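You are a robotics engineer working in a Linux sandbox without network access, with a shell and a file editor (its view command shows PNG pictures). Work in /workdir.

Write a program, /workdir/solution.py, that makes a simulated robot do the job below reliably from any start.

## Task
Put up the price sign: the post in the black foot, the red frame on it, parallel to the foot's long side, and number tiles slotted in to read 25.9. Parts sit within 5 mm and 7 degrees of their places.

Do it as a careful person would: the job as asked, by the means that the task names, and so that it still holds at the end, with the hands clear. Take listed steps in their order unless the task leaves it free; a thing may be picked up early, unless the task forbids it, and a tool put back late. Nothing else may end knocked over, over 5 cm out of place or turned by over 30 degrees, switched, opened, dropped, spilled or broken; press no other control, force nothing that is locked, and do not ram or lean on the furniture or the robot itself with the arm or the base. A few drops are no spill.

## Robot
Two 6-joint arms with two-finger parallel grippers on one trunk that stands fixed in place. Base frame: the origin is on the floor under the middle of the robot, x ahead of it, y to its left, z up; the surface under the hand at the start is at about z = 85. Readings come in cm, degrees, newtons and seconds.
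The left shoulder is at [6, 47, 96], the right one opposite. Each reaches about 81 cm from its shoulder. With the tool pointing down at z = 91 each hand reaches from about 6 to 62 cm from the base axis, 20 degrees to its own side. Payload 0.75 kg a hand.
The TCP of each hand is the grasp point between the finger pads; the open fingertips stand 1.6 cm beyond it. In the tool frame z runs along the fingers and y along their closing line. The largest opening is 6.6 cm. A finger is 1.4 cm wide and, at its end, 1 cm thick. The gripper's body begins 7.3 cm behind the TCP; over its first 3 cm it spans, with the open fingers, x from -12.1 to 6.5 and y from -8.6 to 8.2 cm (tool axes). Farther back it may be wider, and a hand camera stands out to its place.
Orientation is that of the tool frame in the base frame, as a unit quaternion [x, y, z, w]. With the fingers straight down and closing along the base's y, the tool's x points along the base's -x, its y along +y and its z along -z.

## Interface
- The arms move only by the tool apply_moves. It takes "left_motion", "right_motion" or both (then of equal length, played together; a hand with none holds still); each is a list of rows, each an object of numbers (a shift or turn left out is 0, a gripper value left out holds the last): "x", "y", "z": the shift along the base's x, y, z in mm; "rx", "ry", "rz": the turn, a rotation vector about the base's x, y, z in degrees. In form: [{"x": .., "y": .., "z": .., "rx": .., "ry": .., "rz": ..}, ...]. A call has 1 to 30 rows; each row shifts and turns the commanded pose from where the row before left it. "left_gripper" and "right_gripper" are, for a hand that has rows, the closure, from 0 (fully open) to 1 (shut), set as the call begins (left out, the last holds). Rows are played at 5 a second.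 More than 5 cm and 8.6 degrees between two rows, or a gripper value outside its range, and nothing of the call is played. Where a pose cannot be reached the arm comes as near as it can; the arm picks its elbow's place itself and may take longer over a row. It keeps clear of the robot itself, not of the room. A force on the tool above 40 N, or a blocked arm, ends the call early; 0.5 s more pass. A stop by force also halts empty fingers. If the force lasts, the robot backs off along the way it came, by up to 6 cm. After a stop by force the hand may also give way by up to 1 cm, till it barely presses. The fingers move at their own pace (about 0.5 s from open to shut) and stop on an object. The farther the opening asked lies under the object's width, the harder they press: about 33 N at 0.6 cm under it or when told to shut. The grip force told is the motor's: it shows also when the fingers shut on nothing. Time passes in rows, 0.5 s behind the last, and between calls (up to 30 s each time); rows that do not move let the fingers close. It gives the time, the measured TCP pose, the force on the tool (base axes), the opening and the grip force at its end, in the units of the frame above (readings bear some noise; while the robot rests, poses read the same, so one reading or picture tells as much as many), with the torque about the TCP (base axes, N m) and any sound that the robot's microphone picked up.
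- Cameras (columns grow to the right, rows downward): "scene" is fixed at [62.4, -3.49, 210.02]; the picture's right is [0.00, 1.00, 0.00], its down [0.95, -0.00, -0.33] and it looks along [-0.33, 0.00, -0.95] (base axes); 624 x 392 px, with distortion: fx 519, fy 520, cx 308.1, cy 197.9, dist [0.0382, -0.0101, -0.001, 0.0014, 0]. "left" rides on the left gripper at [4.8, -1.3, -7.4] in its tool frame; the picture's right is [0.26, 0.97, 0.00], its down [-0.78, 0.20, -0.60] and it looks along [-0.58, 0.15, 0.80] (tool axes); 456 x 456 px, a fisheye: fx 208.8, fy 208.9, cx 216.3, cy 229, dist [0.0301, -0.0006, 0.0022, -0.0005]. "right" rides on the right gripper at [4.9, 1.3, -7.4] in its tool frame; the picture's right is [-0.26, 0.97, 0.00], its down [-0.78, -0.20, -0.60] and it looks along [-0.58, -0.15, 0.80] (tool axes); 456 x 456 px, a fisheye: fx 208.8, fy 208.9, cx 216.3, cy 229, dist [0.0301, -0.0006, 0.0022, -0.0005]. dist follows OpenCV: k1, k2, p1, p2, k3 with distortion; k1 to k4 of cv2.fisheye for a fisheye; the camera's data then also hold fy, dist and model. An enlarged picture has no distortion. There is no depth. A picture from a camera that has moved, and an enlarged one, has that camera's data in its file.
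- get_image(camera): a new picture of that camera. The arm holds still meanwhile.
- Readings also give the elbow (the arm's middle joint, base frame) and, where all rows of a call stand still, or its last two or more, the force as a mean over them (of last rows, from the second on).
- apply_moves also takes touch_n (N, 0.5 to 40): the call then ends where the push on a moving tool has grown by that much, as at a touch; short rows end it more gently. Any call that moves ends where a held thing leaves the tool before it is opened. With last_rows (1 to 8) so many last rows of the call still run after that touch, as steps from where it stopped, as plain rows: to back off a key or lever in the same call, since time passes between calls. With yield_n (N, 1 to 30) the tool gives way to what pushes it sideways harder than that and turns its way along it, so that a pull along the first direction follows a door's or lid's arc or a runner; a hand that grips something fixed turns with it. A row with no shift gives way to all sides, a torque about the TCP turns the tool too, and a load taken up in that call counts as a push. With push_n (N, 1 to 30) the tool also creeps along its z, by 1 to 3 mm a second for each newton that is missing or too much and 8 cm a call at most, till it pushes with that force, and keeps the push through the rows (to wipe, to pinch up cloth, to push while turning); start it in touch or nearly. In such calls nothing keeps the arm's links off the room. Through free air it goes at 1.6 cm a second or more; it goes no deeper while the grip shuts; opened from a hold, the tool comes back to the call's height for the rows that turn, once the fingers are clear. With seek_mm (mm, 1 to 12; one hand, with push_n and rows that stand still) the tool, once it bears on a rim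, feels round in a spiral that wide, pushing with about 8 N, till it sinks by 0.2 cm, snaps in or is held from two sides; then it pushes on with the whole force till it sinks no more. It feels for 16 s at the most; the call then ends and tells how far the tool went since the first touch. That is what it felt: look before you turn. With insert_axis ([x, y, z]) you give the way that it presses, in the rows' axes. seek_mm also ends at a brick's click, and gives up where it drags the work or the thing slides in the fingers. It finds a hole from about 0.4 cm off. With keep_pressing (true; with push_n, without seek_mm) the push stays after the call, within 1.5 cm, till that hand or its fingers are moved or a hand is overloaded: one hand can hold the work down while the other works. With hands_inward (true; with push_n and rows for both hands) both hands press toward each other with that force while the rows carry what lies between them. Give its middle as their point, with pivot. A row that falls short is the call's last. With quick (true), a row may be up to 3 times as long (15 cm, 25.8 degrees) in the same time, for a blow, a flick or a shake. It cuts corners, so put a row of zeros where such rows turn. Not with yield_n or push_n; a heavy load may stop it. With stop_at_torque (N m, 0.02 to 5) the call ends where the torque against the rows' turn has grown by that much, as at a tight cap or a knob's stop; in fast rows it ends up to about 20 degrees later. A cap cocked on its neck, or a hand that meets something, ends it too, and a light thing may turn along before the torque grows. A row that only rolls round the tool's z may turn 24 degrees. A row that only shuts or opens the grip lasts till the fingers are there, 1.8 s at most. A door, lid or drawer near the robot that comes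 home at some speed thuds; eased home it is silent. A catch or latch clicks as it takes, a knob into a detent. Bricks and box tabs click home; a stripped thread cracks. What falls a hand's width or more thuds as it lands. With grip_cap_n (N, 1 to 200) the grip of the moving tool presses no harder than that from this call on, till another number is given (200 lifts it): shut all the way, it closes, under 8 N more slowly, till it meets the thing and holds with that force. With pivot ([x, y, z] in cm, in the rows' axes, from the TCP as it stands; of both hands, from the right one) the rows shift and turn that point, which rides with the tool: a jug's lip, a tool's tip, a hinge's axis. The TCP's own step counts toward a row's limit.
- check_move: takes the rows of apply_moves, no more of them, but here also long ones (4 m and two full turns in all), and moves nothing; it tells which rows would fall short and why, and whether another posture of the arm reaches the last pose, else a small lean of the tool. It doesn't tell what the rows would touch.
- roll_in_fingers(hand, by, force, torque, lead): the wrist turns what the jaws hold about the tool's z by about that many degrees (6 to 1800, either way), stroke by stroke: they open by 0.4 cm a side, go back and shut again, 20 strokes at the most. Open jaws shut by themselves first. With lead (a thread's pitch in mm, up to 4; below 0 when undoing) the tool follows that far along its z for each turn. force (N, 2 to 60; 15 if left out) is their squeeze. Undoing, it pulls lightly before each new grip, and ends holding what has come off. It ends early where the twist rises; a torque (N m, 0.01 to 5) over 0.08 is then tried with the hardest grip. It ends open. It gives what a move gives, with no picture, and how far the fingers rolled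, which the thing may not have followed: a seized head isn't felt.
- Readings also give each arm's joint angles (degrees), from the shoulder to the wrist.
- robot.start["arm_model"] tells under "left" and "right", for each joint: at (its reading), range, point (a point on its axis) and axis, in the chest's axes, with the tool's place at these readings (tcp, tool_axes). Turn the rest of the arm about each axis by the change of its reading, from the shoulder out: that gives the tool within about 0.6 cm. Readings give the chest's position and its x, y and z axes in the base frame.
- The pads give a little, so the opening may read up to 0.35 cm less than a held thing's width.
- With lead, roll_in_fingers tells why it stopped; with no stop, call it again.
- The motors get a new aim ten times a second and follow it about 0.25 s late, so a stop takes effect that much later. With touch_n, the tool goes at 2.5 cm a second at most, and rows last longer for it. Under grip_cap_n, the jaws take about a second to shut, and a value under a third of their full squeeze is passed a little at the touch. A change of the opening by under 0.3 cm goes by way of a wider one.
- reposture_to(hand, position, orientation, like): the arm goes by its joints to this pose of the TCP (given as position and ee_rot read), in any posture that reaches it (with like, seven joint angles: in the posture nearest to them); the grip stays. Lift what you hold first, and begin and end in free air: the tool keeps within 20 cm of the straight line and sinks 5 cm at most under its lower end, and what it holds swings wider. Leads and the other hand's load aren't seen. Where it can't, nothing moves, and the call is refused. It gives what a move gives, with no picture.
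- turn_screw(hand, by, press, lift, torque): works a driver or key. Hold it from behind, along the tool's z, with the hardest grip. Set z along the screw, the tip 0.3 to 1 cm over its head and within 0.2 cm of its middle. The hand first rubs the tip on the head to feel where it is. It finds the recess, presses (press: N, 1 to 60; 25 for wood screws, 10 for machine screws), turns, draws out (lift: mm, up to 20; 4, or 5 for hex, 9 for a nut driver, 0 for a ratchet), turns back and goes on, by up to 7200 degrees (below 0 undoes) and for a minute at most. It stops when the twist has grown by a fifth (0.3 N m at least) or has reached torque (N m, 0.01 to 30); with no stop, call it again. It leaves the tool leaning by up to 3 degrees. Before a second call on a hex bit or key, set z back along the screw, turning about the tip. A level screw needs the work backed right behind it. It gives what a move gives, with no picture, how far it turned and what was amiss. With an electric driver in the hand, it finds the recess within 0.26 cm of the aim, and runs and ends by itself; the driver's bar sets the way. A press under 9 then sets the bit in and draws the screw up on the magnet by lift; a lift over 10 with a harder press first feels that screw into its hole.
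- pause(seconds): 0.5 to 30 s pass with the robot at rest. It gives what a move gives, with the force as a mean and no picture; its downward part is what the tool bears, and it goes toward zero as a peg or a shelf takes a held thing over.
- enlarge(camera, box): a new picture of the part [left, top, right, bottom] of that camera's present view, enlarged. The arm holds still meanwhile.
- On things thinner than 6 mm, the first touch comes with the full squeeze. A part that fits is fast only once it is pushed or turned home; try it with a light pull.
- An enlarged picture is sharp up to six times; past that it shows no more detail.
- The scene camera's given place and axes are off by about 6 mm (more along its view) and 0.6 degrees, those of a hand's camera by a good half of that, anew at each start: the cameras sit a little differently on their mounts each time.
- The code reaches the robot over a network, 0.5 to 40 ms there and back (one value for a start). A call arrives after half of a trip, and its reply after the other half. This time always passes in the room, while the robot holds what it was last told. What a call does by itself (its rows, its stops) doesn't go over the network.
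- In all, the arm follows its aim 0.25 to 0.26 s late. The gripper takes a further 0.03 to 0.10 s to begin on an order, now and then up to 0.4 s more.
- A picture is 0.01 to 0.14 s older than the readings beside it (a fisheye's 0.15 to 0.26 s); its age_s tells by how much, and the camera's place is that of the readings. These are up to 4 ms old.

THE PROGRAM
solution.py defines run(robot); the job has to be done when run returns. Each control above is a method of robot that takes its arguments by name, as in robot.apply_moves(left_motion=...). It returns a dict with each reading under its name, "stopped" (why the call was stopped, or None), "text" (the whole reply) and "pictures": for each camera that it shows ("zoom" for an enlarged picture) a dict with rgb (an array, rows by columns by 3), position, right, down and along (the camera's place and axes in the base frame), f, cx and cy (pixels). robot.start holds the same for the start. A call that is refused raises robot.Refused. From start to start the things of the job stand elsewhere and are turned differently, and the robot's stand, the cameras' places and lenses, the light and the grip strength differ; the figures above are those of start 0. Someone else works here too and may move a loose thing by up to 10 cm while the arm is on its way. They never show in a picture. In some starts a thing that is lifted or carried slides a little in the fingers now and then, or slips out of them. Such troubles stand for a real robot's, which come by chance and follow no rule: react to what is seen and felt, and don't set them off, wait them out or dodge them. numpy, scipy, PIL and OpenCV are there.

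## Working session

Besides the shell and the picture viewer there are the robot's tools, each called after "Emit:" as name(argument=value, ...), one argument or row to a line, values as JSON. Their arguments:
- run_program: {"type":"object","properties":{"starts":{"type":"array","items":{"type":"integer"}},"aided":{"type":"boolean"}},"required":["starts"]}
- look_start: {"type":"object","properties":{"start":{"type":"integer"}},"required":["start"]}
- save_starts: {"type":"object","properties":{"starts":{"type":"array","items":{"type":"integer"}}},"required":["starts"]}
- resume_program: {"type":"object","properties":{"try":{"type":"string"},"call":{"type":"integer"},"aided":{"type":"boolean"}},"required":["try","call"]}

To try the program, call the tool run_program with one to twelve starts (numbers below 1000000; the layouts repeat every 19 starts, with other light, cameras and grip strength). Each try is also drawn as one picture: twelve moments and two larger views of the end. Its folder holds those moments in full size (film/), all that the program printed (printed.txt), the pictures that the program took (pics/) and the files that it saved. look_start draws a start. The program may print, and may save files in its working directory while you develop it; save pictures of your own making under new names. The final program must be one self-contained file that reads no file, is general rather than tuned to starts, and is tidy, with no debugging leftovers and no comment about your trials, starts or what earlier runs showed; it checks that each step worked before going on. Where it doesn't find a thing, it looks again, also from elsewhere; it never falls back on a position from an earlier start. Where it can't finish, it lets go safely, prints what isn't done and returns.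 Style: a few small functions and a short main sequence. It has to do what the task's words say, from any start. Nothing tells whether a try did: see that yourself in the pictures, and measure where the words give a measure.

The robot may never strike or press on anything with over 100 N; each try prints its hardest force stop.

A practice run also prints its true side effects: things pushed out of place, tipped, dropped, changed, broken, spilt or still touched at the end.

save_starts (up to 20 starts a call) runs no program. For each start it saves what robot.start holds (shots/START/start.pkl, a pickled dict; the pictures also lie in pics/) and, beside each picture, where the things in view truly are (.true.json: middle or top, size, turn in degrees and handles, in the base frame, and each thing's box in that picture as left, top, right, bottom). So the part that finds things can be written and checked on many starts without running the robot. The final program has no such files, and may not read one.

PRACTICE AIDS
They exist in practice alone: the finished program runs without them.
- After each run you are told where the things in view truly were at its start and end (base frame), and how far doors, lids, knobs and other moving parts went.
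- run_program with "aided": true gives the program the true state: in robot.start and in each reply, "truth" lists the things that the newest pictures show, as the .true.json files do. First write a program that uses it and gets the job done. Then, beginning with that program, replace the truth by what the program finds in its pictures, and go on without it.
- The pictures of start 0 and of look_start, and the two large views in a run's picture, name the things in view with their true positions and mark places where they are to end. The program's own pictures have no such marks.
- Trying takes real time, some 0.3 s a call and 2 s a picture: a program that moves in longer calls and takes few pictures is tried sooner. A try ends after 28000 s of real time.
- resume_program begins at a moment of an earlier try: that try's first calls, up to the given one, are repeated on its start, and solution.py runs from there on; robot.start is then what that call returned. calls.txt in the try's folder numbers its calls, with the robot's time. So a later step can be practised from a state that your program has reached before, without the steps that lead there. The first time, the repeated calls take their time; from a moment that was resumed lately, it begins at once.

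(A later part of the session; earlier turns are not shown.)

Emit:
run_program(
  starts=[0,4],
  aided=true,
)

```text
start 0: the program ran to its end; ended at 481 s after 265 calls; force stops 0; side effects: none; picture: runs/009_start0/film.png
truly, at the start (base frame, cm): sign foot middle [33.4, 2.4, 86.9], turned 90.0 degrees; sign post middle [31.7, -12.1, 91.1], turned -72.0 degrees; price frame middle [36.3, 19.0, 88.8], turned 3.0 degrees; number two tile middle [34.5, -30.1, 88.9], turned -72.0 degrees; number five tile middle [36.0, -16.6, 88.9], turned -72.0 degrees; number nine tile middle [39.8, -28.4, 88.9], turned -72.0 degrees; number eight tile middle [30.7, -18.3, 88.9], turned -72.0 degrees; number one tile middle [32.6, -24.2, 88.9], turned -72.0 degrees; number four tile middle [37.9, -22.5, 88.9], turned -72.0 degrees; tile holder middle [34.7, -21.5, 86.2], turned -72.0 degrees; power switch middle [52.7, 20.5, 90.0], turned to 10.0 degrees (shut -10.0, open 10.0); clear key middle [57.5, 18.0, 89.9], slid to -0.0 (shut 0.0, open 0.3); print key middle [57.5, 23.0, 89.9], slid to -0.0 (shut 0.0, open 0.3); price station middle [66.5, 11.5, 95.7], turned -90.0 degrees; left bench drawer middle [42.2, -21.2, 69.1], slid to 0.0 (shut 0.0, open 38.0); right-foot cream plush mule middle [67.0, -17.6, 88.8], turned -87.0 degrees
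truly, at the end (base frame, cm): sign foot middle [33.4, 2.4, 86.9], turned 90.0 degrees; sign post middle [31.7, -12.1, 91.1], turned -72.0 degrees; price frame middle [36.3, 19.0, 88.8], turned 3.0 degrees; number two tile middle [34.5, -30.1, 88.9], turned -72.0 degrees; number five tile middle [36.0, -16.6, 88.9], turned -72.0 degrees; number nine tile middle [39.8, -28.4, 88.9], turned -72.0 degrees; power switch middle [52.7, 20.5, 90.0], turned to 10.0 degrees (shut -10.0, open 10.0); clear key middle [57.5, 18.0, 89.9], slid to -0.0 (shut 0.0, open 0.3); print key middle [57.5, 23.0, 89.9], slid to -0.0 (shut 0.0, open 0.3); number eight tile middle [30.7, -18.3, 88.9], turned -72.0 degrees; price station middle [66.5, 11.5, 95.7], turned -90.0 degrees; number one tile middle [32.6, -24.2, 88.9], turned -72.0 degrees; number four tile middle [37.9, -22.5, 88.9], turned -72.0 degrees; tile holder middle [34.7, -21.5, 86.2], turned -72.0 degrees; printer lid middle [74.9, 20.5, 93.9], turned to -0.0 degrees (shut 0.0, open 105.0); right-foot cream plush mule middle [67.0, -17.6, 88.8], turned -87.0 degrees
truly, parts that move: power switch turns from -10 (shut) to 10 (open) degrees: 10 at the start, 10 to 10 on the way, 10 at the end; clear key slides from 0 (shut) to 3 (open) mm: -0 at the start, -0 to -0 on the way, -0 at the end; print key slides from 0 (shut) to 3 (open) mm: -0 at the start, -0 to -0 on the way, -0 at the end; left bench drawer slides from 0 (shut) to 380 (open) mm: 0 at the start, 0 to 0 on the way, 0 at the end; printer lid turns from 0 (shut) to 105 (open) degrees: -0 at the start, -0 to -0 on the way, -0 at the end
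.71 0.51 1.60 0.31 first [-0.03 -0.39 -0.16]
4 0.78 0.49 0.86 0.54 0.67 0.67 first [-0.72  0.03  0.23]
5 0.76 1.41 0.52 0.37 0.60 1.00 first [-0.67  0.04  0.3 ]
6 0.50 0.45 0.62 1.34 0.50 0.45 first [-0.04 -0.26  0.41]
7 0.36 0.47 0.52 1.33 1.32 0.60 first [ 0.32 -0.08  0.11]
8 1.01 1.27 0.75 0.89 0.49 0.47 first [-0.44  0.18 -0.85]
9 1.18 0.90 0.74 0.34 0.51 0.62 1.53 first [-0.43 -0.57 -0.87]
10 0.25 0.30 0.69 0.61 0.62 0.61 first [-0.08  0.02 -0.15]
11 1.00 0.34 0.53 0.43 0.57 1.57 first [-0.45 -0.03 -0.86]
12 2.83 1.52 0.77 0.46 1.37 1.56 0.77 0.52 first [-0.4  -0.87 -2.57]
13 0.51 0.47 0.85 0.46 0.58 1.55 first [-0.24 -0.41 -0.03]
right 0.16579134755587985 [ 57.99  28.41  63.58 -37.19  51.27  52.06] [-0.37 -0.19 -0.32 -0.61  0.45 -0.41]
0 0.15 0.14 0.17 0.33 0.14 0.18 first [-0.01 -0.01 -0.14]
1 0.42 0.13 0.11 0.05 0.15 0.27 first [-0.17  0.13 -0.34]
2 0.19 0.21 0.12 0.14 0.09 0.11 first [-0.08  0.14 -0.09]
3 1.58 0.26 0.15 0.29 0.41 0.25 0.34 first [ 0.23  0.04 -1.54]
4 0.25 0.30 0.13 0.24 0.29 0.39 first [ 0.2  -0.12 -0.09]
5 0.13 0.21 0.22 0.17 0.32 0.32 first [-0.01  0.12  0.04]
6 0.23 0.17 0.18 0.20 0.33 0.32 first [-0.16  0.01 -0.12]
7 0.21 0.23 0.16 0.20 0.12 0.49 first [-0.04  0.08 -0.17]
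8 0.17 0.27 0.30 0.27 0.21 0.17 first [-0.15  0.04 -0.04]
9 1.33 0.11 0.18 0.28 0.45 0.30 0.05 first [ 0.06  0.3  -1.24]
10 0.24 0.11 0.20 0.19 0.13 0.10 first [-0.15  0.11 -0.13]
11 0.25 0.31 0.33 0.29 0.25 0.16 first [-0.1   0.01 -0.22]
12 0.64 0.14 0.08 0.21 0.27 0.07 first [-0.27  0.03 -0.56]
13 0.54 0.18 0.21 0.57 0.35 0.22 first [-0.33  0.14 -0.39]
left 0.0 [-46.39  17.51  76.01  -8.03  57.44  16.19] [-0.11  0.2  -0.2   0.84  0.14 -0.52]
0 0.48 0.62 0.33 0.42 0.41 0.45 first [ 0.05 -0.08 -0.46]
1 0.05 0.22 0.32 0.37 0.21 0.23 first [-0.01 -0.02 -0.  ]
2 0.48 0.39 0.41 0.21 0.51 0.33 first [-0.32 -0.28 -0.19]
3 0.17 0.39 0.65 0.24 0.27 0.60 first [-0.05 -0.11  0.02]
4 0.56 0.24 0.23 0.11 0.35 0.30 first [-0.18  0.15 -0.49]
5 0.45 0.59 0.37 0.38 0.15 0.60 first [-0.2  -0.36 -0.15]
6 1.30 0.27 0.32 0.29 0.16 0.34 0.61 first [-0.3  -0.15 -1.22]
7 0.52 0.38 0.40 0.36 0.14 0.61 first [ 0.14  0.11 -0.48]
8 0.47 0.45 0.23 0.44 0.18 0.16 first [-0.23 -0.2  -0.34]
9 1.32 0.27 0.46 0.63 0.40 0.18 0.50 first [-0.03  0.28 -1.26]
10 0.45 0.37 0.41 0.18 0.16 0.21 first [-0.33 -0.19 -0.2 ]
11 0.50 0.51 0.41 0.39 0.26 0.70 first [-0.18 -0.31 -0.33]
12 1.93 0.32 0.46 0.68 0.15 0.16 0.59 first [-0.77  0.1  -1.75]
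13 0.51 0.51 0.21 0.18 0.36 0.55 first [-0.16 -0.42 -0.21]

start 4: the program ran to its end; ended at 480 s after 265 calls; force stops 0; side effects: none; picture: runs/009_start4/film.png
truly, at the start (base frame, cm): sign foot middle [36.1, 0.0, 86.9], turned -17.0 degrees; sign post middle [30.7, -15.5, 91.1], turned -63.0 degrees; price frame middle [36.2, 19.2, 88.8], turned 19.0 degrees; number two tile middle [36.3, -32.8, 88.9], turned -63.0 degrees; number five tile middle [35.7, -19.3, 88.9], turned -63.0 degrees; number nine tile middle [41.3, -30.3, 88.9], turned -63.0 degrees; number eight tile middle [30.7, -21.8, 88.9], turned -63.0 degrees; number one tile middle [33.5, -27.3, 88.9], turned -63.0 degrees; number four tile middle [38.5, -24.8, 88.9], turned -63.0 degrees; tile holder middle [35.1, -24.3, 86.2], turned -63.0 degrees; power switch middle [52.7, 20.5, 90.0], turned to 10.0 degrees (shut -10.0, open 10.0); clear key middle [57.5, 18.0, 89.9], slid to -0.0 (shut 0.0, open 0.3); print key middle [57.5, 23.0, 89.9], slid to -0.0 (shut 0.0, open 0.3); left bench drawer middle [42.2, -21.2, 69.1], slid to 0.0 (shut 0.0, open 38.0); right-foot cream plush mule middle [67.0, -17.6, 88.8], turned -87.0 degrees
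truly, at the end (base frame, cm): sign foot middle [36.1, 0.0, 86.9], turned -17.0 degrees; sign post middle [30.7, -15.5, 91.1], turned -63.0 degrees; price frame middle [36.2, 19.2, 88.8], turned 19.0 degrees; number two tile middle [36.3, -32.8, 88.9], turned -63.0 degrees; number five tile middle [35.7, -19.3, 88.9], turned -63.0 degrees; number nine tile middle [41.3, -30.3, 88.9], turned -63.0 degrees; power switch middle [52.7, 20.5, 90.0], turned to 10.0 degrees (shut -10.0, open 10.0); clear key middle [57.5, 18.0, 89.9], slid to -0.0 (shut 0.0, open 0.3); print key middle [57.5, 23.0, 89.9], slid to -0.0 (shut 0.0, open 0.3); price station middle [66.5, 11.5, 95.7], turned -90.0 degrees; number one tile middle [33.5, -27.3, 88.9], turned -63.0 degrees; number eight tile middle [30.7, -21.8, 88.9], turned -63.0 degrees; number four tile middle [38.5, -24.8, 88.9], turned -63.0 degrees; tile holder middle [35.1, -24.3, 86.2], turned -63.0 degrees; printer lid middle [74.9, 20.5, 93.9], turned to -0.0 degrees (shut 0.0, open 105.0); right-foot cream plush mule middle [67.0, -17.6, 88.8], turned -87.0 degrees
truly, parts that move: power switch turns from -10 (shut) to 10 (open) degrees: 10 at the start, 10 to 10 on the way, 10 at the end; clear key slides from 0 (shut) to 3 (open) mm: -0 at the start, -0 to -0 on the way, -0 at the end; print key slides from 0 (shut) to 3 (open) mm: -0 at the start, -0 to -0 on the way, -0 at the end; left bench drawer slides from 0 (shut) to 380 (open) mm: 0 at the start, 0 to 0 on the way, 0 at the end; printer lid turns from 0 (shut) to 105 (open) degrees: -0 at the start, -0 to -0 on the way, -0 at the end
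6 0.42 0.57 0.80 0.74 0.74 first [ 0.08 -0.15 -0.91]
4 0.51 0.50 1.00 0.86 1.05 0.91 first [-0.2   0.06  0.45]
5 0.64 0.51 0.90 0.36 0.63 0.85 first [-0.62 -0.03  0.05]
6 1.92 0.41 0.79 0.40 1.16 1.41 0.58 first [-0.42  0.29 -1.74]
7 0.20 0.37 0.56 0.57 0.68 0.51 first [-0.07 -0.13  0.07]
8 1.15 1.43 0.61 0.42 0.63 0.58 first [-0.4   0.21 -1.03]
9 0.58 0.35 0.34 0.62 0.63 0.56 0.61 first [-0.46 -0.21 -0.14]
10 0.53 0.56 0.48 0.63 0.56 0.52 first [-0.19  0.18 -0.4 ]
11 0.96 1.44 0.52 0.50 0.56 0.60 first [-0.31  0.25 -0.85]
12 2.05 0.34 0.44 0.31 0.56 0.96 0.56 first [ 0.01 -0.21 -1.98]
13 0.43 0.65 0.69 1.16 0.61 0.58 first [-0.19 -0.26 -0.23]
right 0.16579134755587985 [ 57.99  28.41  63.58 -37.19  51.27  52.06] [-0.19 -0.15  0.09 -0.7  -0.05 -0.26]
0 0.83 0.09 0.38 0.40 0.13 0.25 first [-0.31 -0.04 -0.76]
1 0.73 0.15 0.35 0.32 0.14 0.13 first [-0.26  0.1  -0.67]
2 0.30 0.53 0.26 0.20 0.14 0.27 first [-0.03  0.1  -0.28]
3 1.47 0.26 0.22 0.20 0.34 0.25 0.37 first [ 0.29 -0.03 -1.42]
4 0.43 0.38 0.62 0.26 0.20 0.29 first [ 0.09  0.18 -0.38]
5 0.46 0.42 0.27 0.35 0.19 0.22 first [-0.07  0.18 -0.4 ]
6 0.71 0.31 0.39 0.43 0.14 0.30 first [-0.2   0.28 -0.61]
7 0.27 0.68 0.55 0.29 0.31 0.30 first [ 0.09 -0.03  0.26]
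8 0.35 0.60 0.63 0.20 0.29 0.34 first [ 0.03  0.16 -0.31]
9 2.14 0.24 0.25 0.34 0.14 0.20 0.30 first [ 0.11  0.05 -2.1 ]
10 0.51 0.24 0.75 0.36 0.16 0.18 first [-0.11  0.02 -0.49]
11 0.37 0.46 0.14 0.27 0.38 0.28 first [-0.08  0.12 -0.33]
12 0.40 0.39 0.28 0.62 0.33 0.36 first [-0.09 -0.11 -0.35]
13 0.54 0.16 0.26 0.49 0.12 0.07 first [-0.13  0.05 -0.52]
left 0.0 [-46.39  17.51  76.01  -8.03  57.44  16.19] [ 0.07  0.18 -0.35  1.    0.18 -0.56]
0 0.17 0.45 0.33 0.20 0.29 0.33 first [-0.   -0.03 -0.14]
1 0.25 0.27 0.84 0.42 0.33 0.32 first [0.21 0.01 0.12]
2 0.59 0.40 0.34 0.30 0.42 0.37 first [-0.46 -0.32 -0.11]
3 0.31 0.33 0.33 0.39 0.18 0.59 first [ 0.2   0.13 -0.18]
4 0.51 0.37 0.48 0.34 0.47 0.28 first [-0.32 -0.   -0.36]
5 0.75 0.36 0.40 0.29 0.37 0.47 first [-0.5  -0.31 -0.43]
6 1.65 0.44 0.24 0.56 0.77 0.36 0.47 first [ 0.08  0.1  -1.62]
7 0.26 0.35 0.51 0.15 0.28 0.42 first [-0.11 -0.09 -0.2 ]
8 0.64 0.44 0.53 0.43 0.39 0.42 first [-0.44 -0.43 -0.09]
9 0.38 0.34 0.27 0.35 0.34 0.28 first [-0.3  -0.21  0.05]
10 0.61 0.30 0.19 0.32 0.39 0.41 first [-0.44 -0.4   0.03]
11 0.41 0.33 0.37 0.27 0.29 0.40 first [-0.28 -0.24 -0.12]
12 1.26 0.56 0.35 0.30 0.33 0.35 0.44 first [-0.37  0.33 -1.11]
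13 0.63 0.24 0.20 0.24 0.17 0.47 first [-0.32 -0.29 -0.41]
```

```bash
cd /workdir && ls && ls runs && wc -l src/*.py && cat src/a_geometry.py src/b_parts.py
```

```text
an1.py
an2.py
cal_fing.py
cal_fing2.py
cal_frame.py
cal_rest.py
calib.py
dev.py
explore1.py
explore2.py
explore3.py
explore4.py
explore5.py
explore6.py
feas.py
kin.py
layouts.py
lib0.py
mont.py
pics
runs
shots
solution.py
src
start0
test_glide.py
tmp
002_start0
004_start0
005_start0
006_start0
006_start17
006_start4
007_start0
008_start0
009_start0
009_start4
  121 src/a_geometry.py
   60 src/b_parts.py
  210 src/c_vision.py
  164 src/d_arm.py
  555 total
import itertools
from collections import namedtuple

import cv2
import numpy as np
from scipy.spatial import ConvexHull
from scipy.spatial.transform import Rotation


# ---------------------------------------------------------------- poses (4 x 4 matrices, cm and degrees)

def shift(x=0.0, y=0.0, z=0.0):
    pose = np.eye(4)
    pose[:3, 3] = x, y, z
    return pose


def turn(x=0.0, y=0.0, z=0.0):
    """The pose of a rotation vector."""
    pose = np.eye(4)
    pose[:3, :3] = cv2.Rodrigues(np.radians([x, y, z]))[0]
    return pose


def from_vector(vector):
    return shift(*vector[:3]) @ turn(*vector[3:])


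def to_vector(pose):
    return np.r_[pose[:3, 3], Rotation.from_matrix(pose[:3, :3]).as_rotvec(degrees=True)]


def inverse(pose):
    return np.linalg.inv(pose)


def apply(pose, points):
    return np.asarray(points, float) @ pose[:3, :3].T + pose[:3, 3]


def wrap(angle):
    return (angle + 180.0) % 360.0 - 180.0


def bearing(vector):
    return np.degrees(np.arctan2(vector[1], vector[0]))


def yaw_of(pose):
    return bearing(pose[:3, 0])


def unit(vectors):
    return vectors / (np.linalg.norm(vectors, axis=-1, keepdims=True) + 1e-12)


# ---------------------------------------------------------------- shapes

class Shape:
    """A union of convex solids, with its faces' planes and with points along its edges.

    colour is the way in which the logarithm of its red, green and blue differs from what lies round it.
    The rough solids take up room and hide things, but their edges are not looked for.
    """

    def __init__(self, solids, colour, rough=(), creases=True):
        self.colour, self.creases = np.array(colour, float), creases
        self.solids = [np.array(corners, float) for corners in [*solids, *rough]]
        self.corners = np.vstack(self.solids)
        self.planes = np.tile([0.0, 0.0, 1.0, -1e3], (len(self.solids), 12, 1))
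        samples, first = [], 0
        for index, corners in enumerate(self.solids):
            planes = ConvexHull(corners).equations
            planes = planes[np.unique(planes.round(4) + 0.0, axis=0, return_index=True)[1]]
            self.planes[index, :len(planes)] = planes
            on = np.abs(corners @ planes[:, :3].T + planes[:, 3]) < 1e-3
            for a, b in itertools.combinations(range(len(corners)), 2):
                length = np.linalg.norm(corners[a] - corners[b])
                if index < len(solids) and (on[a] & on[b]).sum() >= 2 and length > 0.05:
                    count = int(np.ceil(length / 0.15))
                    samples += [(first + a, first + b, (k + 0.5) / count) for k in range(count)]
            first += len(corners)
        self.a, self.b, self.share = (np.array(column) for column in zip(*samples))
        span = self.corners[self.b] - self.corners[self.a]
        self.points = self.corners[self.a] + self.share[:, None] * span
        self.tangents = unit(span)


def block(x, y, z, bevel=(0, 0, 0, 0), rise=0.0):
    """A box over the ranges x, y, z; over the last rise its four sides lean in by bevel."""
    corners = list(itertools.product(x, y, (z[0], z[1] - rise)))
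    if rise:
        corners += itertools.product((x[0] + bevel[0], x[1] - bevel[1]), (y[0] + bevel[2], y[1] - bevel[3]), [z[1]])
    return corners


def socket(x, y, inner, outer, z, mouth, rise):
    """Four walls round a hole at x, y (half sizes inner and outer) that widens by mouth over the last rise."""
    rings = [(inner, z[0]), (outer, z[0]), (inner, z[1] - rise), (np.add(inner, mouth), z[1]), (outer, z[1])]
    signs = [(1, 1), (-1, 1), (-1, -1), (1, -1), (1, 1)]
    return [[(x + sx * half[0], y + sy * half[1], height) for half, height in rings for sx, sy in signs[k:k + 2]]
            for k in range(4)]


class Body:
    """A shape (or a bare frame of reference) that rides on its parent."""

    def __init__(self, name, shape=None, parent=None, pose=None):
        self.name, self.shape, self.parent = name, shape, parent
        self.pose = np.eye(4) if pose is None else pose

    @property
    def world(self):
        return self.pose if self.parent is None else self.parent.world @ self.pose

    def ride_on(self, parent):
        self.pose = self.world if parent is None else inverse(parent.world) @ self.world
        self.parent = parent

    def rides_on(self, bodies):
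        return self in bodies or (self.parent is not None and self.parent.rides_on(bodies))


# ---------------------------------------------------------------- the parts (origin under the middle, front towards -y)

BENCH = 85.0
RED, YELLOW, DARK, PLAIN = (1, -1, 0), (0, 1, -1), (-1 / 3, -1 / 3, -1 / 3), (0, 0, 0)
SLOTS = (-3.3, 1.11, 6.21)
POCKETS = [(x, y) for y in (-2.8, 2.8) for x in (-4.3, 1.9, 8.1)]
POST_POCKET = (-9.9, 0.0)


def frame_solids():
    """The bar, the back, and the ribs and front lips between the slots."""
    solids = [block((-8.8, 8.8), (-1.19, 1.19), (0, 3)),
              block((-8.8, 8.8), (0.235, 0.6), (3, 7.7), (0, 0, 0.19, 0), 0.3)]
    ribs, lips = ([-8.8, *(x + end * half for x in SLOTS for end in (-1, 1)), 8.8] for half in (2.04, 1.74))
    for k in range(4):
        solids.append(block(ribs[2 * k:2 * k + 2], (-0.235, 0.235), (3, 7.39),
                            (0.13 * (k > 0), 0.13 * (k < 3), 0, 0), 0.17))
        solids.append(block(lips[2 * k:2 * k + 2], (-0.55, -0.235), (3, 7.39), (0, 0, 0, 0.14), 0.2))
    return solids


def holder_solids():
    """The plate and the pockets of the tiles and of the post."""
    pockets = [(x, y, 2.5, 0.76) for x, y in POCKETS] + [(*POST_POCKET, 1.38, 1.38)]
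    return [block((-11.85, 11.85), (-4.6, 4.6), (0, 0.6))] + [
        block((x - a, x + a), (y - b, y + b), (0.6, 2.4)) for x, y, a, b in pockets]


def finger_solid(start, end):
    """The stretch of a finger between two distances from its tip; its pad lies at y = 0."""
    return [(side * x, y, 1.6 - d) for d in (start, end) for side in (-1, 1)
            for x, y in ((0.5 + 0.302 * d, 0.072 * d), (0.475 + 0.194 * d, 0.09 + 0.46 * d))]


FOOT = Shape([block((-6.48, 6.48), (-4.98, 4.98), (0.1, 1.2), (0.17,) * 4, 0.17),
              *socket(0, 0, (0.88, 0.88), (1.355, 1.355), (1.2, 3.8), 0.475, 0.48)], DARK)
POST = Shape([block((-0.8, 0.8), (-0.8, 0.8), (0, 11), (0.15,) * 4, 0.15)], PLAIN)
FRAME = Shape(frame_solids(), RED)
TILE = Shape([block((-2, 2), (-0.2, 0.2), (0, 6.6))], YELLOW)
HOLDER = Shape(holder_solids(), PLAIN)
FINGER = Shape([finger_solid(0, 4)], DARK, creases=False,
               rough=[finger_solid(4, 6), block((-3.2, 3.2), (0.4, 2.5), (-7.3, -4.4))])
PALM = Shape([block((-12.1, 3.5), (-8.6, 8.6), (-12, -7.3)), block((3, 6.8), (-3.6, 3.6), (-11, -6.4)),
              block((-4.5, 4.5), (-4.5, 4.5), (-24, -12))], DARK)


def gap_between(one, other):
    """About how far two bodies are apart (below 0 where they overlap)."""
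    gap = np.inf
    for a, b in ((one, other), (other, one)):
        points = apply(inverse(b.world) @ a.world, np.vstack([a.shape.corners, a.shape.points[::3]]))
        outside = np.maximum(b.shape.corners.min(axis=0) - points, points - b.shape.corners.max(axis=0)).max(axis=1)
        near = points[outside < outside.min() + 4]
        if outside.min() > 6:
            return outside.min()
        planes = b.shape.planes
        gap = min(gap, (planes[..., :3] @ near.T + planes[..., 3:]).max(axis=1).min())
    return gap
```

```bash
cd /workdir && cat src/c_vision.py
```

```text
# ---------------------------------------------------------------- fitting shapes to pictures

class Picture:
    """A picture with its lens; camera is the Body whose axes are the picture's right, down and along."""

    def __init__(self, data, camera):
        self.data, self.camera = data, camera
        self.rgb = np.asarray(data["rgb"])
        self.size = np.array(self.rgb.shape[1::-1])
        self.focal = np.array([data["f"], data.get("fy", data["f"])])
        self.centre = np.array([data["cx"], data["cy"]])

    def project(self, points):
        """Pixels of points that are given in the camera's axes."""
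        model, k = self.data.get("model"), self.data.get("dist")
        if model == "fisheye":
            angle = np.arctan2(np.hypot(points[:, 0], points[:, 1]), points[:, 2])
            flat = unit(points[:, :2]) * (angle * np.polyval([*k[::-1], 1], angle ** 2))[:, None]
        else:
            flat = points[:, :2] / np.maximum(points[:, 2:], 1e-3)
            if model == "radial":
                r2 = np.minimum((flat ** 2).sum(axis=1, keepdims=True), 2.0)
                skew = np.array([k[3], k[2]])
                flat = flat * (np.polyval([k[4], k[1], k[0], 1], r2) + 2 * (flat @ skew)[:, None]) + r2 * skew
        return flat * self.focal + self.centre

    def pixels(self, world_points):
        return self.project(apply(inverse(self.camera.world), np.atleast_2d(world_points)))

    def shows(self, pixels, margin=2):
        inside = ((pixels > margin) & (pixels < self.size - 1 - margin)).all(axis=1)
        if self.data.get("model") == "fisheye":
            inside &= np.linalg.norm(pixels - self.centre, axis=1) < 1.08 * self.focal[0] - margin
        return inside

    def shades(self, pixels, blur=0.0):
        """The logarithm of the colour at an array (rows, columns, 2) of pixels."""
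        image = self.rgb.astype(np.float32)
        image = cv2.GaussianBlur(image, (0, 0), blur) if blur > 0.5 else image
        pixels = pixels.astype(np.float32)
        return np.log(8 + cv2.remap(image, pixels[..., 0], pixels[..., 1], cv2.INTER_LINEAR,
                                    borderMode=cv2.BORDER_REPLICATE))


def cast(camera, bodies, rays):
    """Distance, body number (-1 for none) and face normal where rays from the camera first hit."""
    depth, which, normal = np.full(len(rays), np.inf), np.full(len(rays), -1), np.zeros((len(rays), 3))
    for number, body in enumerate(bodies):
        seen_from = inverse(body.world) @ camera.world
        eye, local = seen_from[:3, 3], rays @ seen_from[:3, :3].T
        for corners, planes in zip(body.shape.solids, body.shape.planes):
            middle = corners.mean(axis=0)
            near = np.flatnonzero(((middle - eye) ** 2).sum() - (local @ (middle - eye)) ** 2
                                  < ((corners - middle) ** 2).sum(axis=1).max())
            slope = local[near] @ planes[:, :3].T + 1e-12
            reach = -(planes[:, :3] @ eye + planes[:, 3]) / slope
            entries = np.where(slope < 0, reach, -np.inf)
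            entry = entries.max(axis=1)
            hit = (entry > 0) & (entry < np.where(slope > 0, reach, np.inf).min(axis=1)) & (entry < depth[near])
            depth[near[hit]], which[near[hit]] = entry[hit], number
            normal[near[hit]] = planes[entries[hit].argmax(axis=1), :3]
    return depth, which, normal


class Edges:
    """The edge points of some bodies that a picture should show, given all bodies that may hide them."""

    def __init__(self, picture, bodies, hiding):
        self.picture, self.bodies = picture, bodies
        view = inverse(picture.camera.world)
        parts = [self.candidates(number, view @ body.world) for number, body in enumerate(bodies)]
        owner, index, points, tangents = (np.concatenate(column) for column in zip(*parts))
        across = unit(np.cross(points, tangents))
        distance = np.linalg.norm(points, axis=1)
        rays, aside = unit(points), across * 0.7 / picture.focal[0]
        everything = bodies + [body for body in hiding if body not in bodies]
        depth, which, normal = (np.split(column, 3) for column in
                                cast(picture.camera, everything, unit(np.vstack([rays, rays - aside, rays + aside]))))
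        crease = (normal[1] * normal[2]).sum(axis=1) < 0.95
        gap = np.abs(np.minimum(depth[1], 1e3) - np.minimum(depth[2], 1e3)) > 0.5
        inner = (crease | gap) & np.array([body.shape.creases for body in bodies])[owner]
        keep = ((depth[0] > distance - 0.03) & ((which[1] == owner) | (which[2] == owner))
                & ((which[1] != which[2]) | inner))
        colours = np.array([body.shape.colour for body in everything] + [np.zeros(3)])
        self.owner, self.index = owner[keep], index[keep]
        self.contrast = (colours[which[2]] - colours[which[1]])[keep]
        self.outline = (which[1] != which[2])[keep]
        points, tangents, across = points[keep], tangents[keep], across[keep]
        self.start = picture.project(points)
        self.along = unit(picture.project(points + 0.01 * tangents) - self.start)
        self.normal = self.along[:, ::-1] * [-1, 1]
        self.normal *= np.sign(((picture.project(points + 0.01 * across) - self.start) * self.normal)
                               .sum(axis=1, keepdims=True))

    def candidates(self, number, pose):
        """A body's edge points within the picture, thinned to about one in six pixels of each edge."""
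        shape = self.bodies[number].shape
        points = apply(pose, shape.points)
        pixels = self.picture.project(points)
        index = np.flatnonzero(self.picture.shows(pixels) & (points[:, 2] > 1))
        cell = (pixels[index] // 6) @ [1, 200] + 4e4 * (shape.a[index] * 1e3 + shape.b[index])
        index = index[np.unique(cell, return_index=True)[1]]
        return np.full(len(index), number), index, points[index], shape.tangents[index] @ pose[:3, :3].T

    def offsets(self):
        """How far the edges have moved along their normals since they were sampled, in pixels."""
        view, points = inverse(self.picture.camera.world), np.zeros((len(self.owner), 3))
        for number, body in enumerate(self.bodies):
            own = self.owner == number
            points[own] = apply(view @ body.world, body.shape.points[self.index[own]])
        return ((self.picture.project(points) - self.start) * self.normal).sum(axis=1)

    def evidence(self, step):
        """For each point, how much the picture looks like its edge at the offsets step * STEPS, 0 to 1."""
        if not len(self.owner):
            return np.zeros((0, len(STEPS)))
        reach = step * np.arange(STEPS[0] - 2, STEPS[-1] + 3)
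        line = self.start[:, None] + reach[:, None] * self.normal[:, None]
        shades = np.mean([self.picture.shades(line + k * self.along[:, None], 0.6 * step) for k in (-2, 0, 2)], axis=0)
        change = (shades[:, 4:] + shades[:, 3:-1] - shades[:, 1:-3] - shades[:, :-4]) / 2
        known = np.abs(self.contrast).sum(axis=1) > 0
        signed = np.maximum((change * self.contrast[:, None]).sum(axis=2), 0)
        plain = np.linalg.norm(change, axis=2) * np.where(self.outline | (step < 1), 1.0, 0.3)[:, None]
        strength = np.where(known[:, None], signed, plain)
        visible = self.picture.shows(line[:, 2:-2].reshape(-1, 2), step).reshape(strength.shape)
        return visible * strength / (strength + 0.25)


STEPS = np.arange(-16, 17)


def nearest_peaks(evidence, expected, width):
    """The place (in steps) and strength of each row's best peak near its expected place."""
    inner = evidence[:, 1:-1]
    peak = (inner > evidence[:, :-2]) & (inner >= evidence[:, 2:])
    best = 1 + (peak * inner ** 2 * np.exp(-0.5 * ((STEPS[1:-1] - expected[:, None]) / width) ** 2)).argmax(axis=1)
    rows = np.arange(len(best))
    before, top, after = (evidence[rows, best + k] for k in (-1, 0, 1))
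    fraction = np.clip(0.5 * (after - before) / (2 * top - before - after + 1e-9), -0.5, 0.5)
    return STEPS[best] + fraction, top * peak[rows, best - 1]


def best_guess(evidence, slopes, trials=3000):
    """The change (in units of the priors) that lays most edges on evidence, by narrowing random search."""
    random, centre = np.random.default_rng(0), np.zeros(slopes.shape[1])
    rows = random.permutation(len(slopes))[:400]
    table = np.pad(evidence[rows] ** 2, ((0, 0), (1, 1)))
    for spread in (1.3, 0.5, 0.2):
        guesses = np.vstack([centre, centre + spread * random.normal(size=(trials, len(centre)))])
        columns = np.clip(np.rint(guesses @ slopes[rows].T).astype(int) - STEPS[0] + 1, 0, table.shape[1] - 1)
        score = table[np.arange(len(rows)), columns].mean(axis=1) - 0.002 * (guesses ** 2).sum(axis=1)
        centre = guesses[score.argmax()]
    return centre


def fit(pictures, bodies, free, hiding=(), search=True):
    """Move the free bodies till the edges of the given bodies lie on those in the pictures.

    free maps a body to the uncertainty of its pose: six spreads in its own axes, 0 for what is fixed.
    """
    anchors = {body: body.pose for body in free}
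    spreads = np.concatenate([free[body] for body in free]).astype(float)
    active = np.flatnonzero(spreads)

    def place(state):
        vector = np.zeros(len(spreads))
        vector[active] = state * spreads[active]
        for body, part in zip(free, vector.reshape(-1, 6)):
            body.pose = anchors[body] @ from_vector(part)

    state, step = np.zeros(len(active)), None
    for level in range(6):
        edges = [Edges(picture, bodies, hiding) for picture in pictures]
        slopes = []
        for nudge in 0.01 * np.eye(len(active)):
            place(state + nudge)
            slopes.append(np.concatenate([edge.offsets() for edge in edges]) / 0.01)
        slopes = np.array(slopes).T
        if len(slopes) < 10:
            break
        last = step is not None and step <= 0.5
        if step is None:
            step = np.clip(np.linalg.norm(slopes, axis=1).mean() / 5, 0.5, 9) if search else 0.7
        else:
            step = max(step / 2.5, 0.5)
        evidence, slopes = np.vstack([edge.evidence(step) for edge in edges]), slopes / step
        change = best_guess(evidence, slopes) if search and level == 0 else np.zeros(len(active))
        for width in (3.0, 2.5, 2.0, 2.0):
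            expected = slopes @ change
            found, strength = nearest_peaks(evidence, expected, width)
            weight = 0.5 * strength ** 2 / (1 + ((found - expected) / (0.6 * width)) ** 2) ** 2
            change = np.linalg.solve((slopes.T * weight) @ slopes + np.eye(len(active)),
                                     (slopes.T * weight) @ found - state)
        state = state + change
        place(state)
        if last:
            break
    place(state)


def agreement(pictures, body, hiding=()):
    """The share of a body's outline that the pictures show where it is thought to be."""
    hits = []
    for picture in pictures:
        edges = Edges(picture, [body], hiding)
        found, strength = nearest_peaks(edges.evidence(0.6), np.zeros(len(edges.owner)), 3.0)
        hits += list(((np.abs(found) < 2.5) & (strength > 0.2))[edges.outline])
    return sum(hits) / max(len(hits), 20)
```

```bash
cd /workdir && cat src/d_arm.py test_glide.py
```

```text
# ---------------------------------------------------------------- the arms

UPPER_ARM, FOREARM, WRIST_TO_TCP, FULL_OPENING = 30.58, 30.0, 20.0, 6.6
STICTION = np.array([0.18, 0.4, 0.35, 0.12, 0.06, 0.2])  # degrees by which an aim leads its joint before that moves
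TRAVEL_HEIGHT = 107.5


class Trouble(Exception):
    """A step did not work."""


def tool(heading, tilt):
    """Fingers down, raised by tilt towards the heading; the camera is on the side that they point away from."""
    return turn(z=heading) @ turn(y=180 - tilt)


def camera_pose(data):
    pose = shift(*data["position"])
    pose[:3, :3] = Rotation.from_matrix(np.array([data["right"], data["down"], data["along"]]).T).as_matrix()
    return pose


def zoom_box(picture, points):
    """The box of a whole picture whose enlargement shows the points."""
    local = apply(inverse(picture.camera.world), points)
    flat = np.clip(local[:, :2] / np.maximum(local[:, 2:], 0.1), -1.7, 1.7)
    half = max(np.ptp(flat, axis=0).max() / 2, picture.size[0] / picture.focal[0] / 12)
    middle = (flat.min(axis=0) + flat.max(axis=0)) / 2
    pixels = picture.project(np.array([[*(middle + half * np.array(signs)), 1]
                                       for signs in itertools.product((-1, 1), (-1, 1))]))
    low = np.clip([pixels[:2, 0].max(), pixels[::2, 1].max()], 0, picture.size - 30)
    high = np.clip([pixels[2:, 0].min(), pixels[1::2, 1].min()], low + 30, picture.size)
    return [int(value) for value in (*low, *high)]


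class Camera(Body):
    """A camera whose place, on its parent, can be corrected by fitting."""

    def __init__(self, robot, name, parent=None):
        super().__init__(name, pose=camera_pose(robot.start["pictures"][name]))
        self.ride_on(parent)
        self.robot, self.first = robot, Picture(robot.start["pictures"][name], self)

    def whole(self):
        return Picture(self.robot.get_image(camera=self.name)["pictures"][self.name], self)

    def zoom(self, points):
        return Picture(self.robot.enlarge(camera=self.name, box=zoom_box(self.first, points))["pictures"]["zoom"], self)


class Arm:
    """reading is the tool as the motors tell it, hand the tool as the camera finds it, grip carries what is held."""

    def __init__(self, robot, side):
        self.robot, self.side = robot, side
        self.shoulder = np.array([6.0, 47.0 if side == "left" else -47.0, 96.0])
        self.reading = Body("reading")
        self.hand = Body("hand", PALM, self.reading)
        self.grip = Body("grip", None, self.hand)
        self.fingers = [Body("finger", FINGER, self.hand) for _ in range(2)]
        self.bodies, self.held = [self.hand, *self.fingers], None
        self.read(robot.start)
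        self.command = self.reading.pose
        self.camera = Camera(robot, side, self.hand)

    def read(self, reply):
        pose = shift(*reply[self.side + "_position"])
        pose[:3, :3] = Rotation.from_quat(reply[self.side + "_ee_rot"]).as_matrix()
        self.reading.pose, self.opening = pose, reply[self.side + "_gripper_width"]
        for finger, finger_pose in zip(self.fingers, finger_poses(self.opening)):
            finger.pose = finger_pose

    def wrist(self, poses):
        return poses[..., :3, 3] - WRIST_TO_TCP * poses[..., :3, 2] - self.shoulder

    def joints(self, poses):
        """Swing, lean and elbow, then the wrist's roll, bend and spin, for one tool pose or many."""
        x, y, z = self.wrist(poses).T
        elbow = np.arccos(np.clip((x * x + y * y + z * z - UPPER_ARM ** 2 - FOREARM ** 2) / (2 * UPPER_ARM * FOREARM),
                                  -1, 1))
        lean = np.arctan2(np.hypot(x, y), z) - np.arctan2(FOREARM * np.sin(elbow), UPPER_ARM + FOREARM * np.cos(elbow))
        swing = np.arctan2(y, x)
        m = Rotation.from_euler("ZY", np.stack([swing, lean + elbow], -1)).inv().as_matrix() @ poses[..., :3, :3]
        return np.degrees(np.stack([swing, lean, elbow, np.arctan2(m[..., 1, 2], m[..., 0, 2]),
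                                    np.arccos(np.clip(m[..., 2, 2], -1, 1)),
                                    np.arctan2(m[..., 2, 1], -m[..., 2, 0])], -1))

    def pose_at(self, joints):
        swing, lean, elbow, roll, bend, spin = joints
        return (shift(*self.shoulder) @ turn(z=swing) @ turn(y=lean) @ shift(z=UPPER_ARM) @ turn(y=elbow)
                @ shift(z=FOREARM) @ turn(z=roll) @ turn(y=bend) @ turn(z=spin) @ shift(z=WRIST_TO_TCP))

    def strain(self, poses):
        """0 for hand poses that are easy, 1 at the edge of what the arm does well."""
        poses = poses @ inverse(self.hand.pose)
        span = np.linalg.norm(self.wrist(poses), axis=-1)
        swing, lean, _, roll, bend, spin = self.joints(poses).T
        return np.max([0 * span, (span - 50) / 9, (32 - span) / 10, (lean - 60) / 17, (35 - bend) / 20,
                       (bend - 100) / 20, (np.abs(roll) - 110) / 55, (np.abs(spin) - 130) / 35,
                       (np.abs(swing) - 75) / 20], axis=0)

    def play(self, poses, stride=4.0):
        """Lead the commanded pose through the poses and let the arm come to rest."""
        rows = []
        for pose in poses:
            step = np.r_[pose[:3, 3] - self.command[:3, 3], to_vector(pose @ inverse(self.command))[3:]]
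            count = int(max(np.linalg.norm(step[:3]) / stride, np.linalg.norm(step[3:]) / 8)) + 1
            rows += [dict(zip(("x", "y", "z", "rx", "ry", "rz"), (step * [10, 10, 10, 1, 1, 1] / count).tolist()))] * count
            self.command = pose
        rows += [{"x": 0.0}] * 2
        for first in range(0, len(rows), 30):
            reply = self.robot.apply_moves(**{self.side + "_motion": rows[first:first + 30]})
            self.read(reply)
            if reply["stopped"]:
                self.command = self.reading.pose
                raise Trouble(f"the {self.side} arm stopped: {reply['stopped']}")

    def set_opening(self, opening):
        closure = float(np.clip(1 - opening / FULL_OPENING, 0, 1))
        self.read(self.robot.apply_moves(**{self.side + "_motion": [{"x": 0.0}] * 3, self.side + "_gripper": closure}))

    def raised(self, pose):
        """The hand pose lifted till it and its load clear everything, and drawn in as far as the reach asks."""
        bodies = self.bodies + ([self.held] if self.held else [])
        lowest = min(apply(pose @ inverse(self.hand.world) @ body.world, body.shape.corners)[:, 2].min()
                     for body in bodies)
        pose = shift(z=max(0.0, TRAVEL_HEIGHT - lowest)) @ pose
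        wrist = self.wrist(pose @ inverse(self.hand.pose))
        excess = max(0.0, np.hypot(*wrist[:2]) - np.sqrt(max(58.5 ** 2 - wrist[2] ** 2, 400)))
        return shift(*(-excess * unit(wrist[:2]))) @ pose

    def travel(self, goal):
        """Bring the hand to the goal by a way that leads over everything."""
        to_reading = inverse(self.hand.pose)
        start, end = (self.joints(self.raised(pose) @ to_reading) for pose in (self.hand.world, goal))
        way = [self.raised(self.pose_at(joints) @ self.hand.pose)
               for joints in np.linspace(start, end, int(np.abs(end - start).max() / 5) + 2)]
        self.play([pose @ to_reading for pose in way + [goal]])

    def glide(self, goal, within=0.1, tries=5):
        """Bring the hand straight to a goal nearby, leading each joint by what its friction takes."""
        start, goal = self.reading.pose, goal @ inverse(self.hand.pose)
        whole = to_vector(inverse(start) @ goal)
        count = int(np.linalg.norm(whole[:3]) / 1.5) + 1
        for share in np.r_[np.arange(1, count) / count, np.ones(tries)]:
            if share == 1 and separation(self.reading.pose, goal) < within:
                break
            now = self.joints(self.reading.pose)
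            miss, slack = wrap(self.joints(start @ from_vector(share * whole)) - now), wrap(self.joints(self.command) - now)
            way = np.sign(miss)
            lead = np.where(np.abs(miss) > 0.05, way * np.clip(slack * way, STICTION, 3 * STICTION + 0.8), slack)
            self.play([self.pose_at(now + lead + part * miss) for part in (0, 0.5, 1)], stride=0.5)


def finger_poses(opening):
    return [shift(x=0.3) @ turn(z=angle) @ shift(y=max(opening, 0.0) / 2) for angle in (0, 180)]


def separation(one, other, lever=6.0):
    """How far two poses are apart, with turns counted at a lever."""
    vector = to_vector(inverse(one) @ other)
    return np.linalg.norm(vector * [1, 1, 1, *[np.radians(lever)] * 3])
def run(robot):
    np.set_printoptions(precision=2,suppress=True,linewidth=170)
    import pickle
    L,R=Arm(robot,'left'),Arm(robot,'right')
    rng=np.random.default_rng(1); log=[]
    play=Arm.play
    def p2(s,poses,stride=4.0):
        q0=s.joints(s.reading.pose); c0=s.joints(s.command)
        play(s,poses,stride)
        log.append(dict(side=s.side,q0=q0,c0=c0,q=s.joints(s.reading.pose),c=s.joints(s.command),pose=s.reading.pose,goal=cur[0],k=cur[1]))
    Arm.play=p2; cur=[None,None]
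    L.travel(shift(25,47,115)@tool(0,0))
    for A,base in ((R,shift(36,-2,109)@tool(85,45)),(R,shift(44,-4,109)@tool(20,50)),(L,shift(38,10,106)@tool(-60,30))):
        if A is L: R.travel(shift(25,-47,115)@tool(0,0))
        cur[:]=[base,'travel']; A.travel(base); print(A.side,A.strain(base),A.joints(base),to_vector(inverse(base)@A.reading.pose))
        for k in range(14):
            s=[0.5,0.15,0.0][k%3]
            goal=shift(*(rng.normal(size=3)*s-[0,0,0.9*(k%3==2)]))@(A.reading.pose if k%3 else base)@turn(*rng.normal(size=3)*s*3)
            n=len(log); cur[:]=[goal,k]; A.glide(goal,within=0.04,tries=6)
            print(k,' '.join('%.2f'%separation(e['pose'],goal) for e in log[n:]),'first',log[n]['pose'][:3,3]-goal[:3,3] if len(log)>n else '')
    pickle.dump(log,open('log.pkl','wb'))
```

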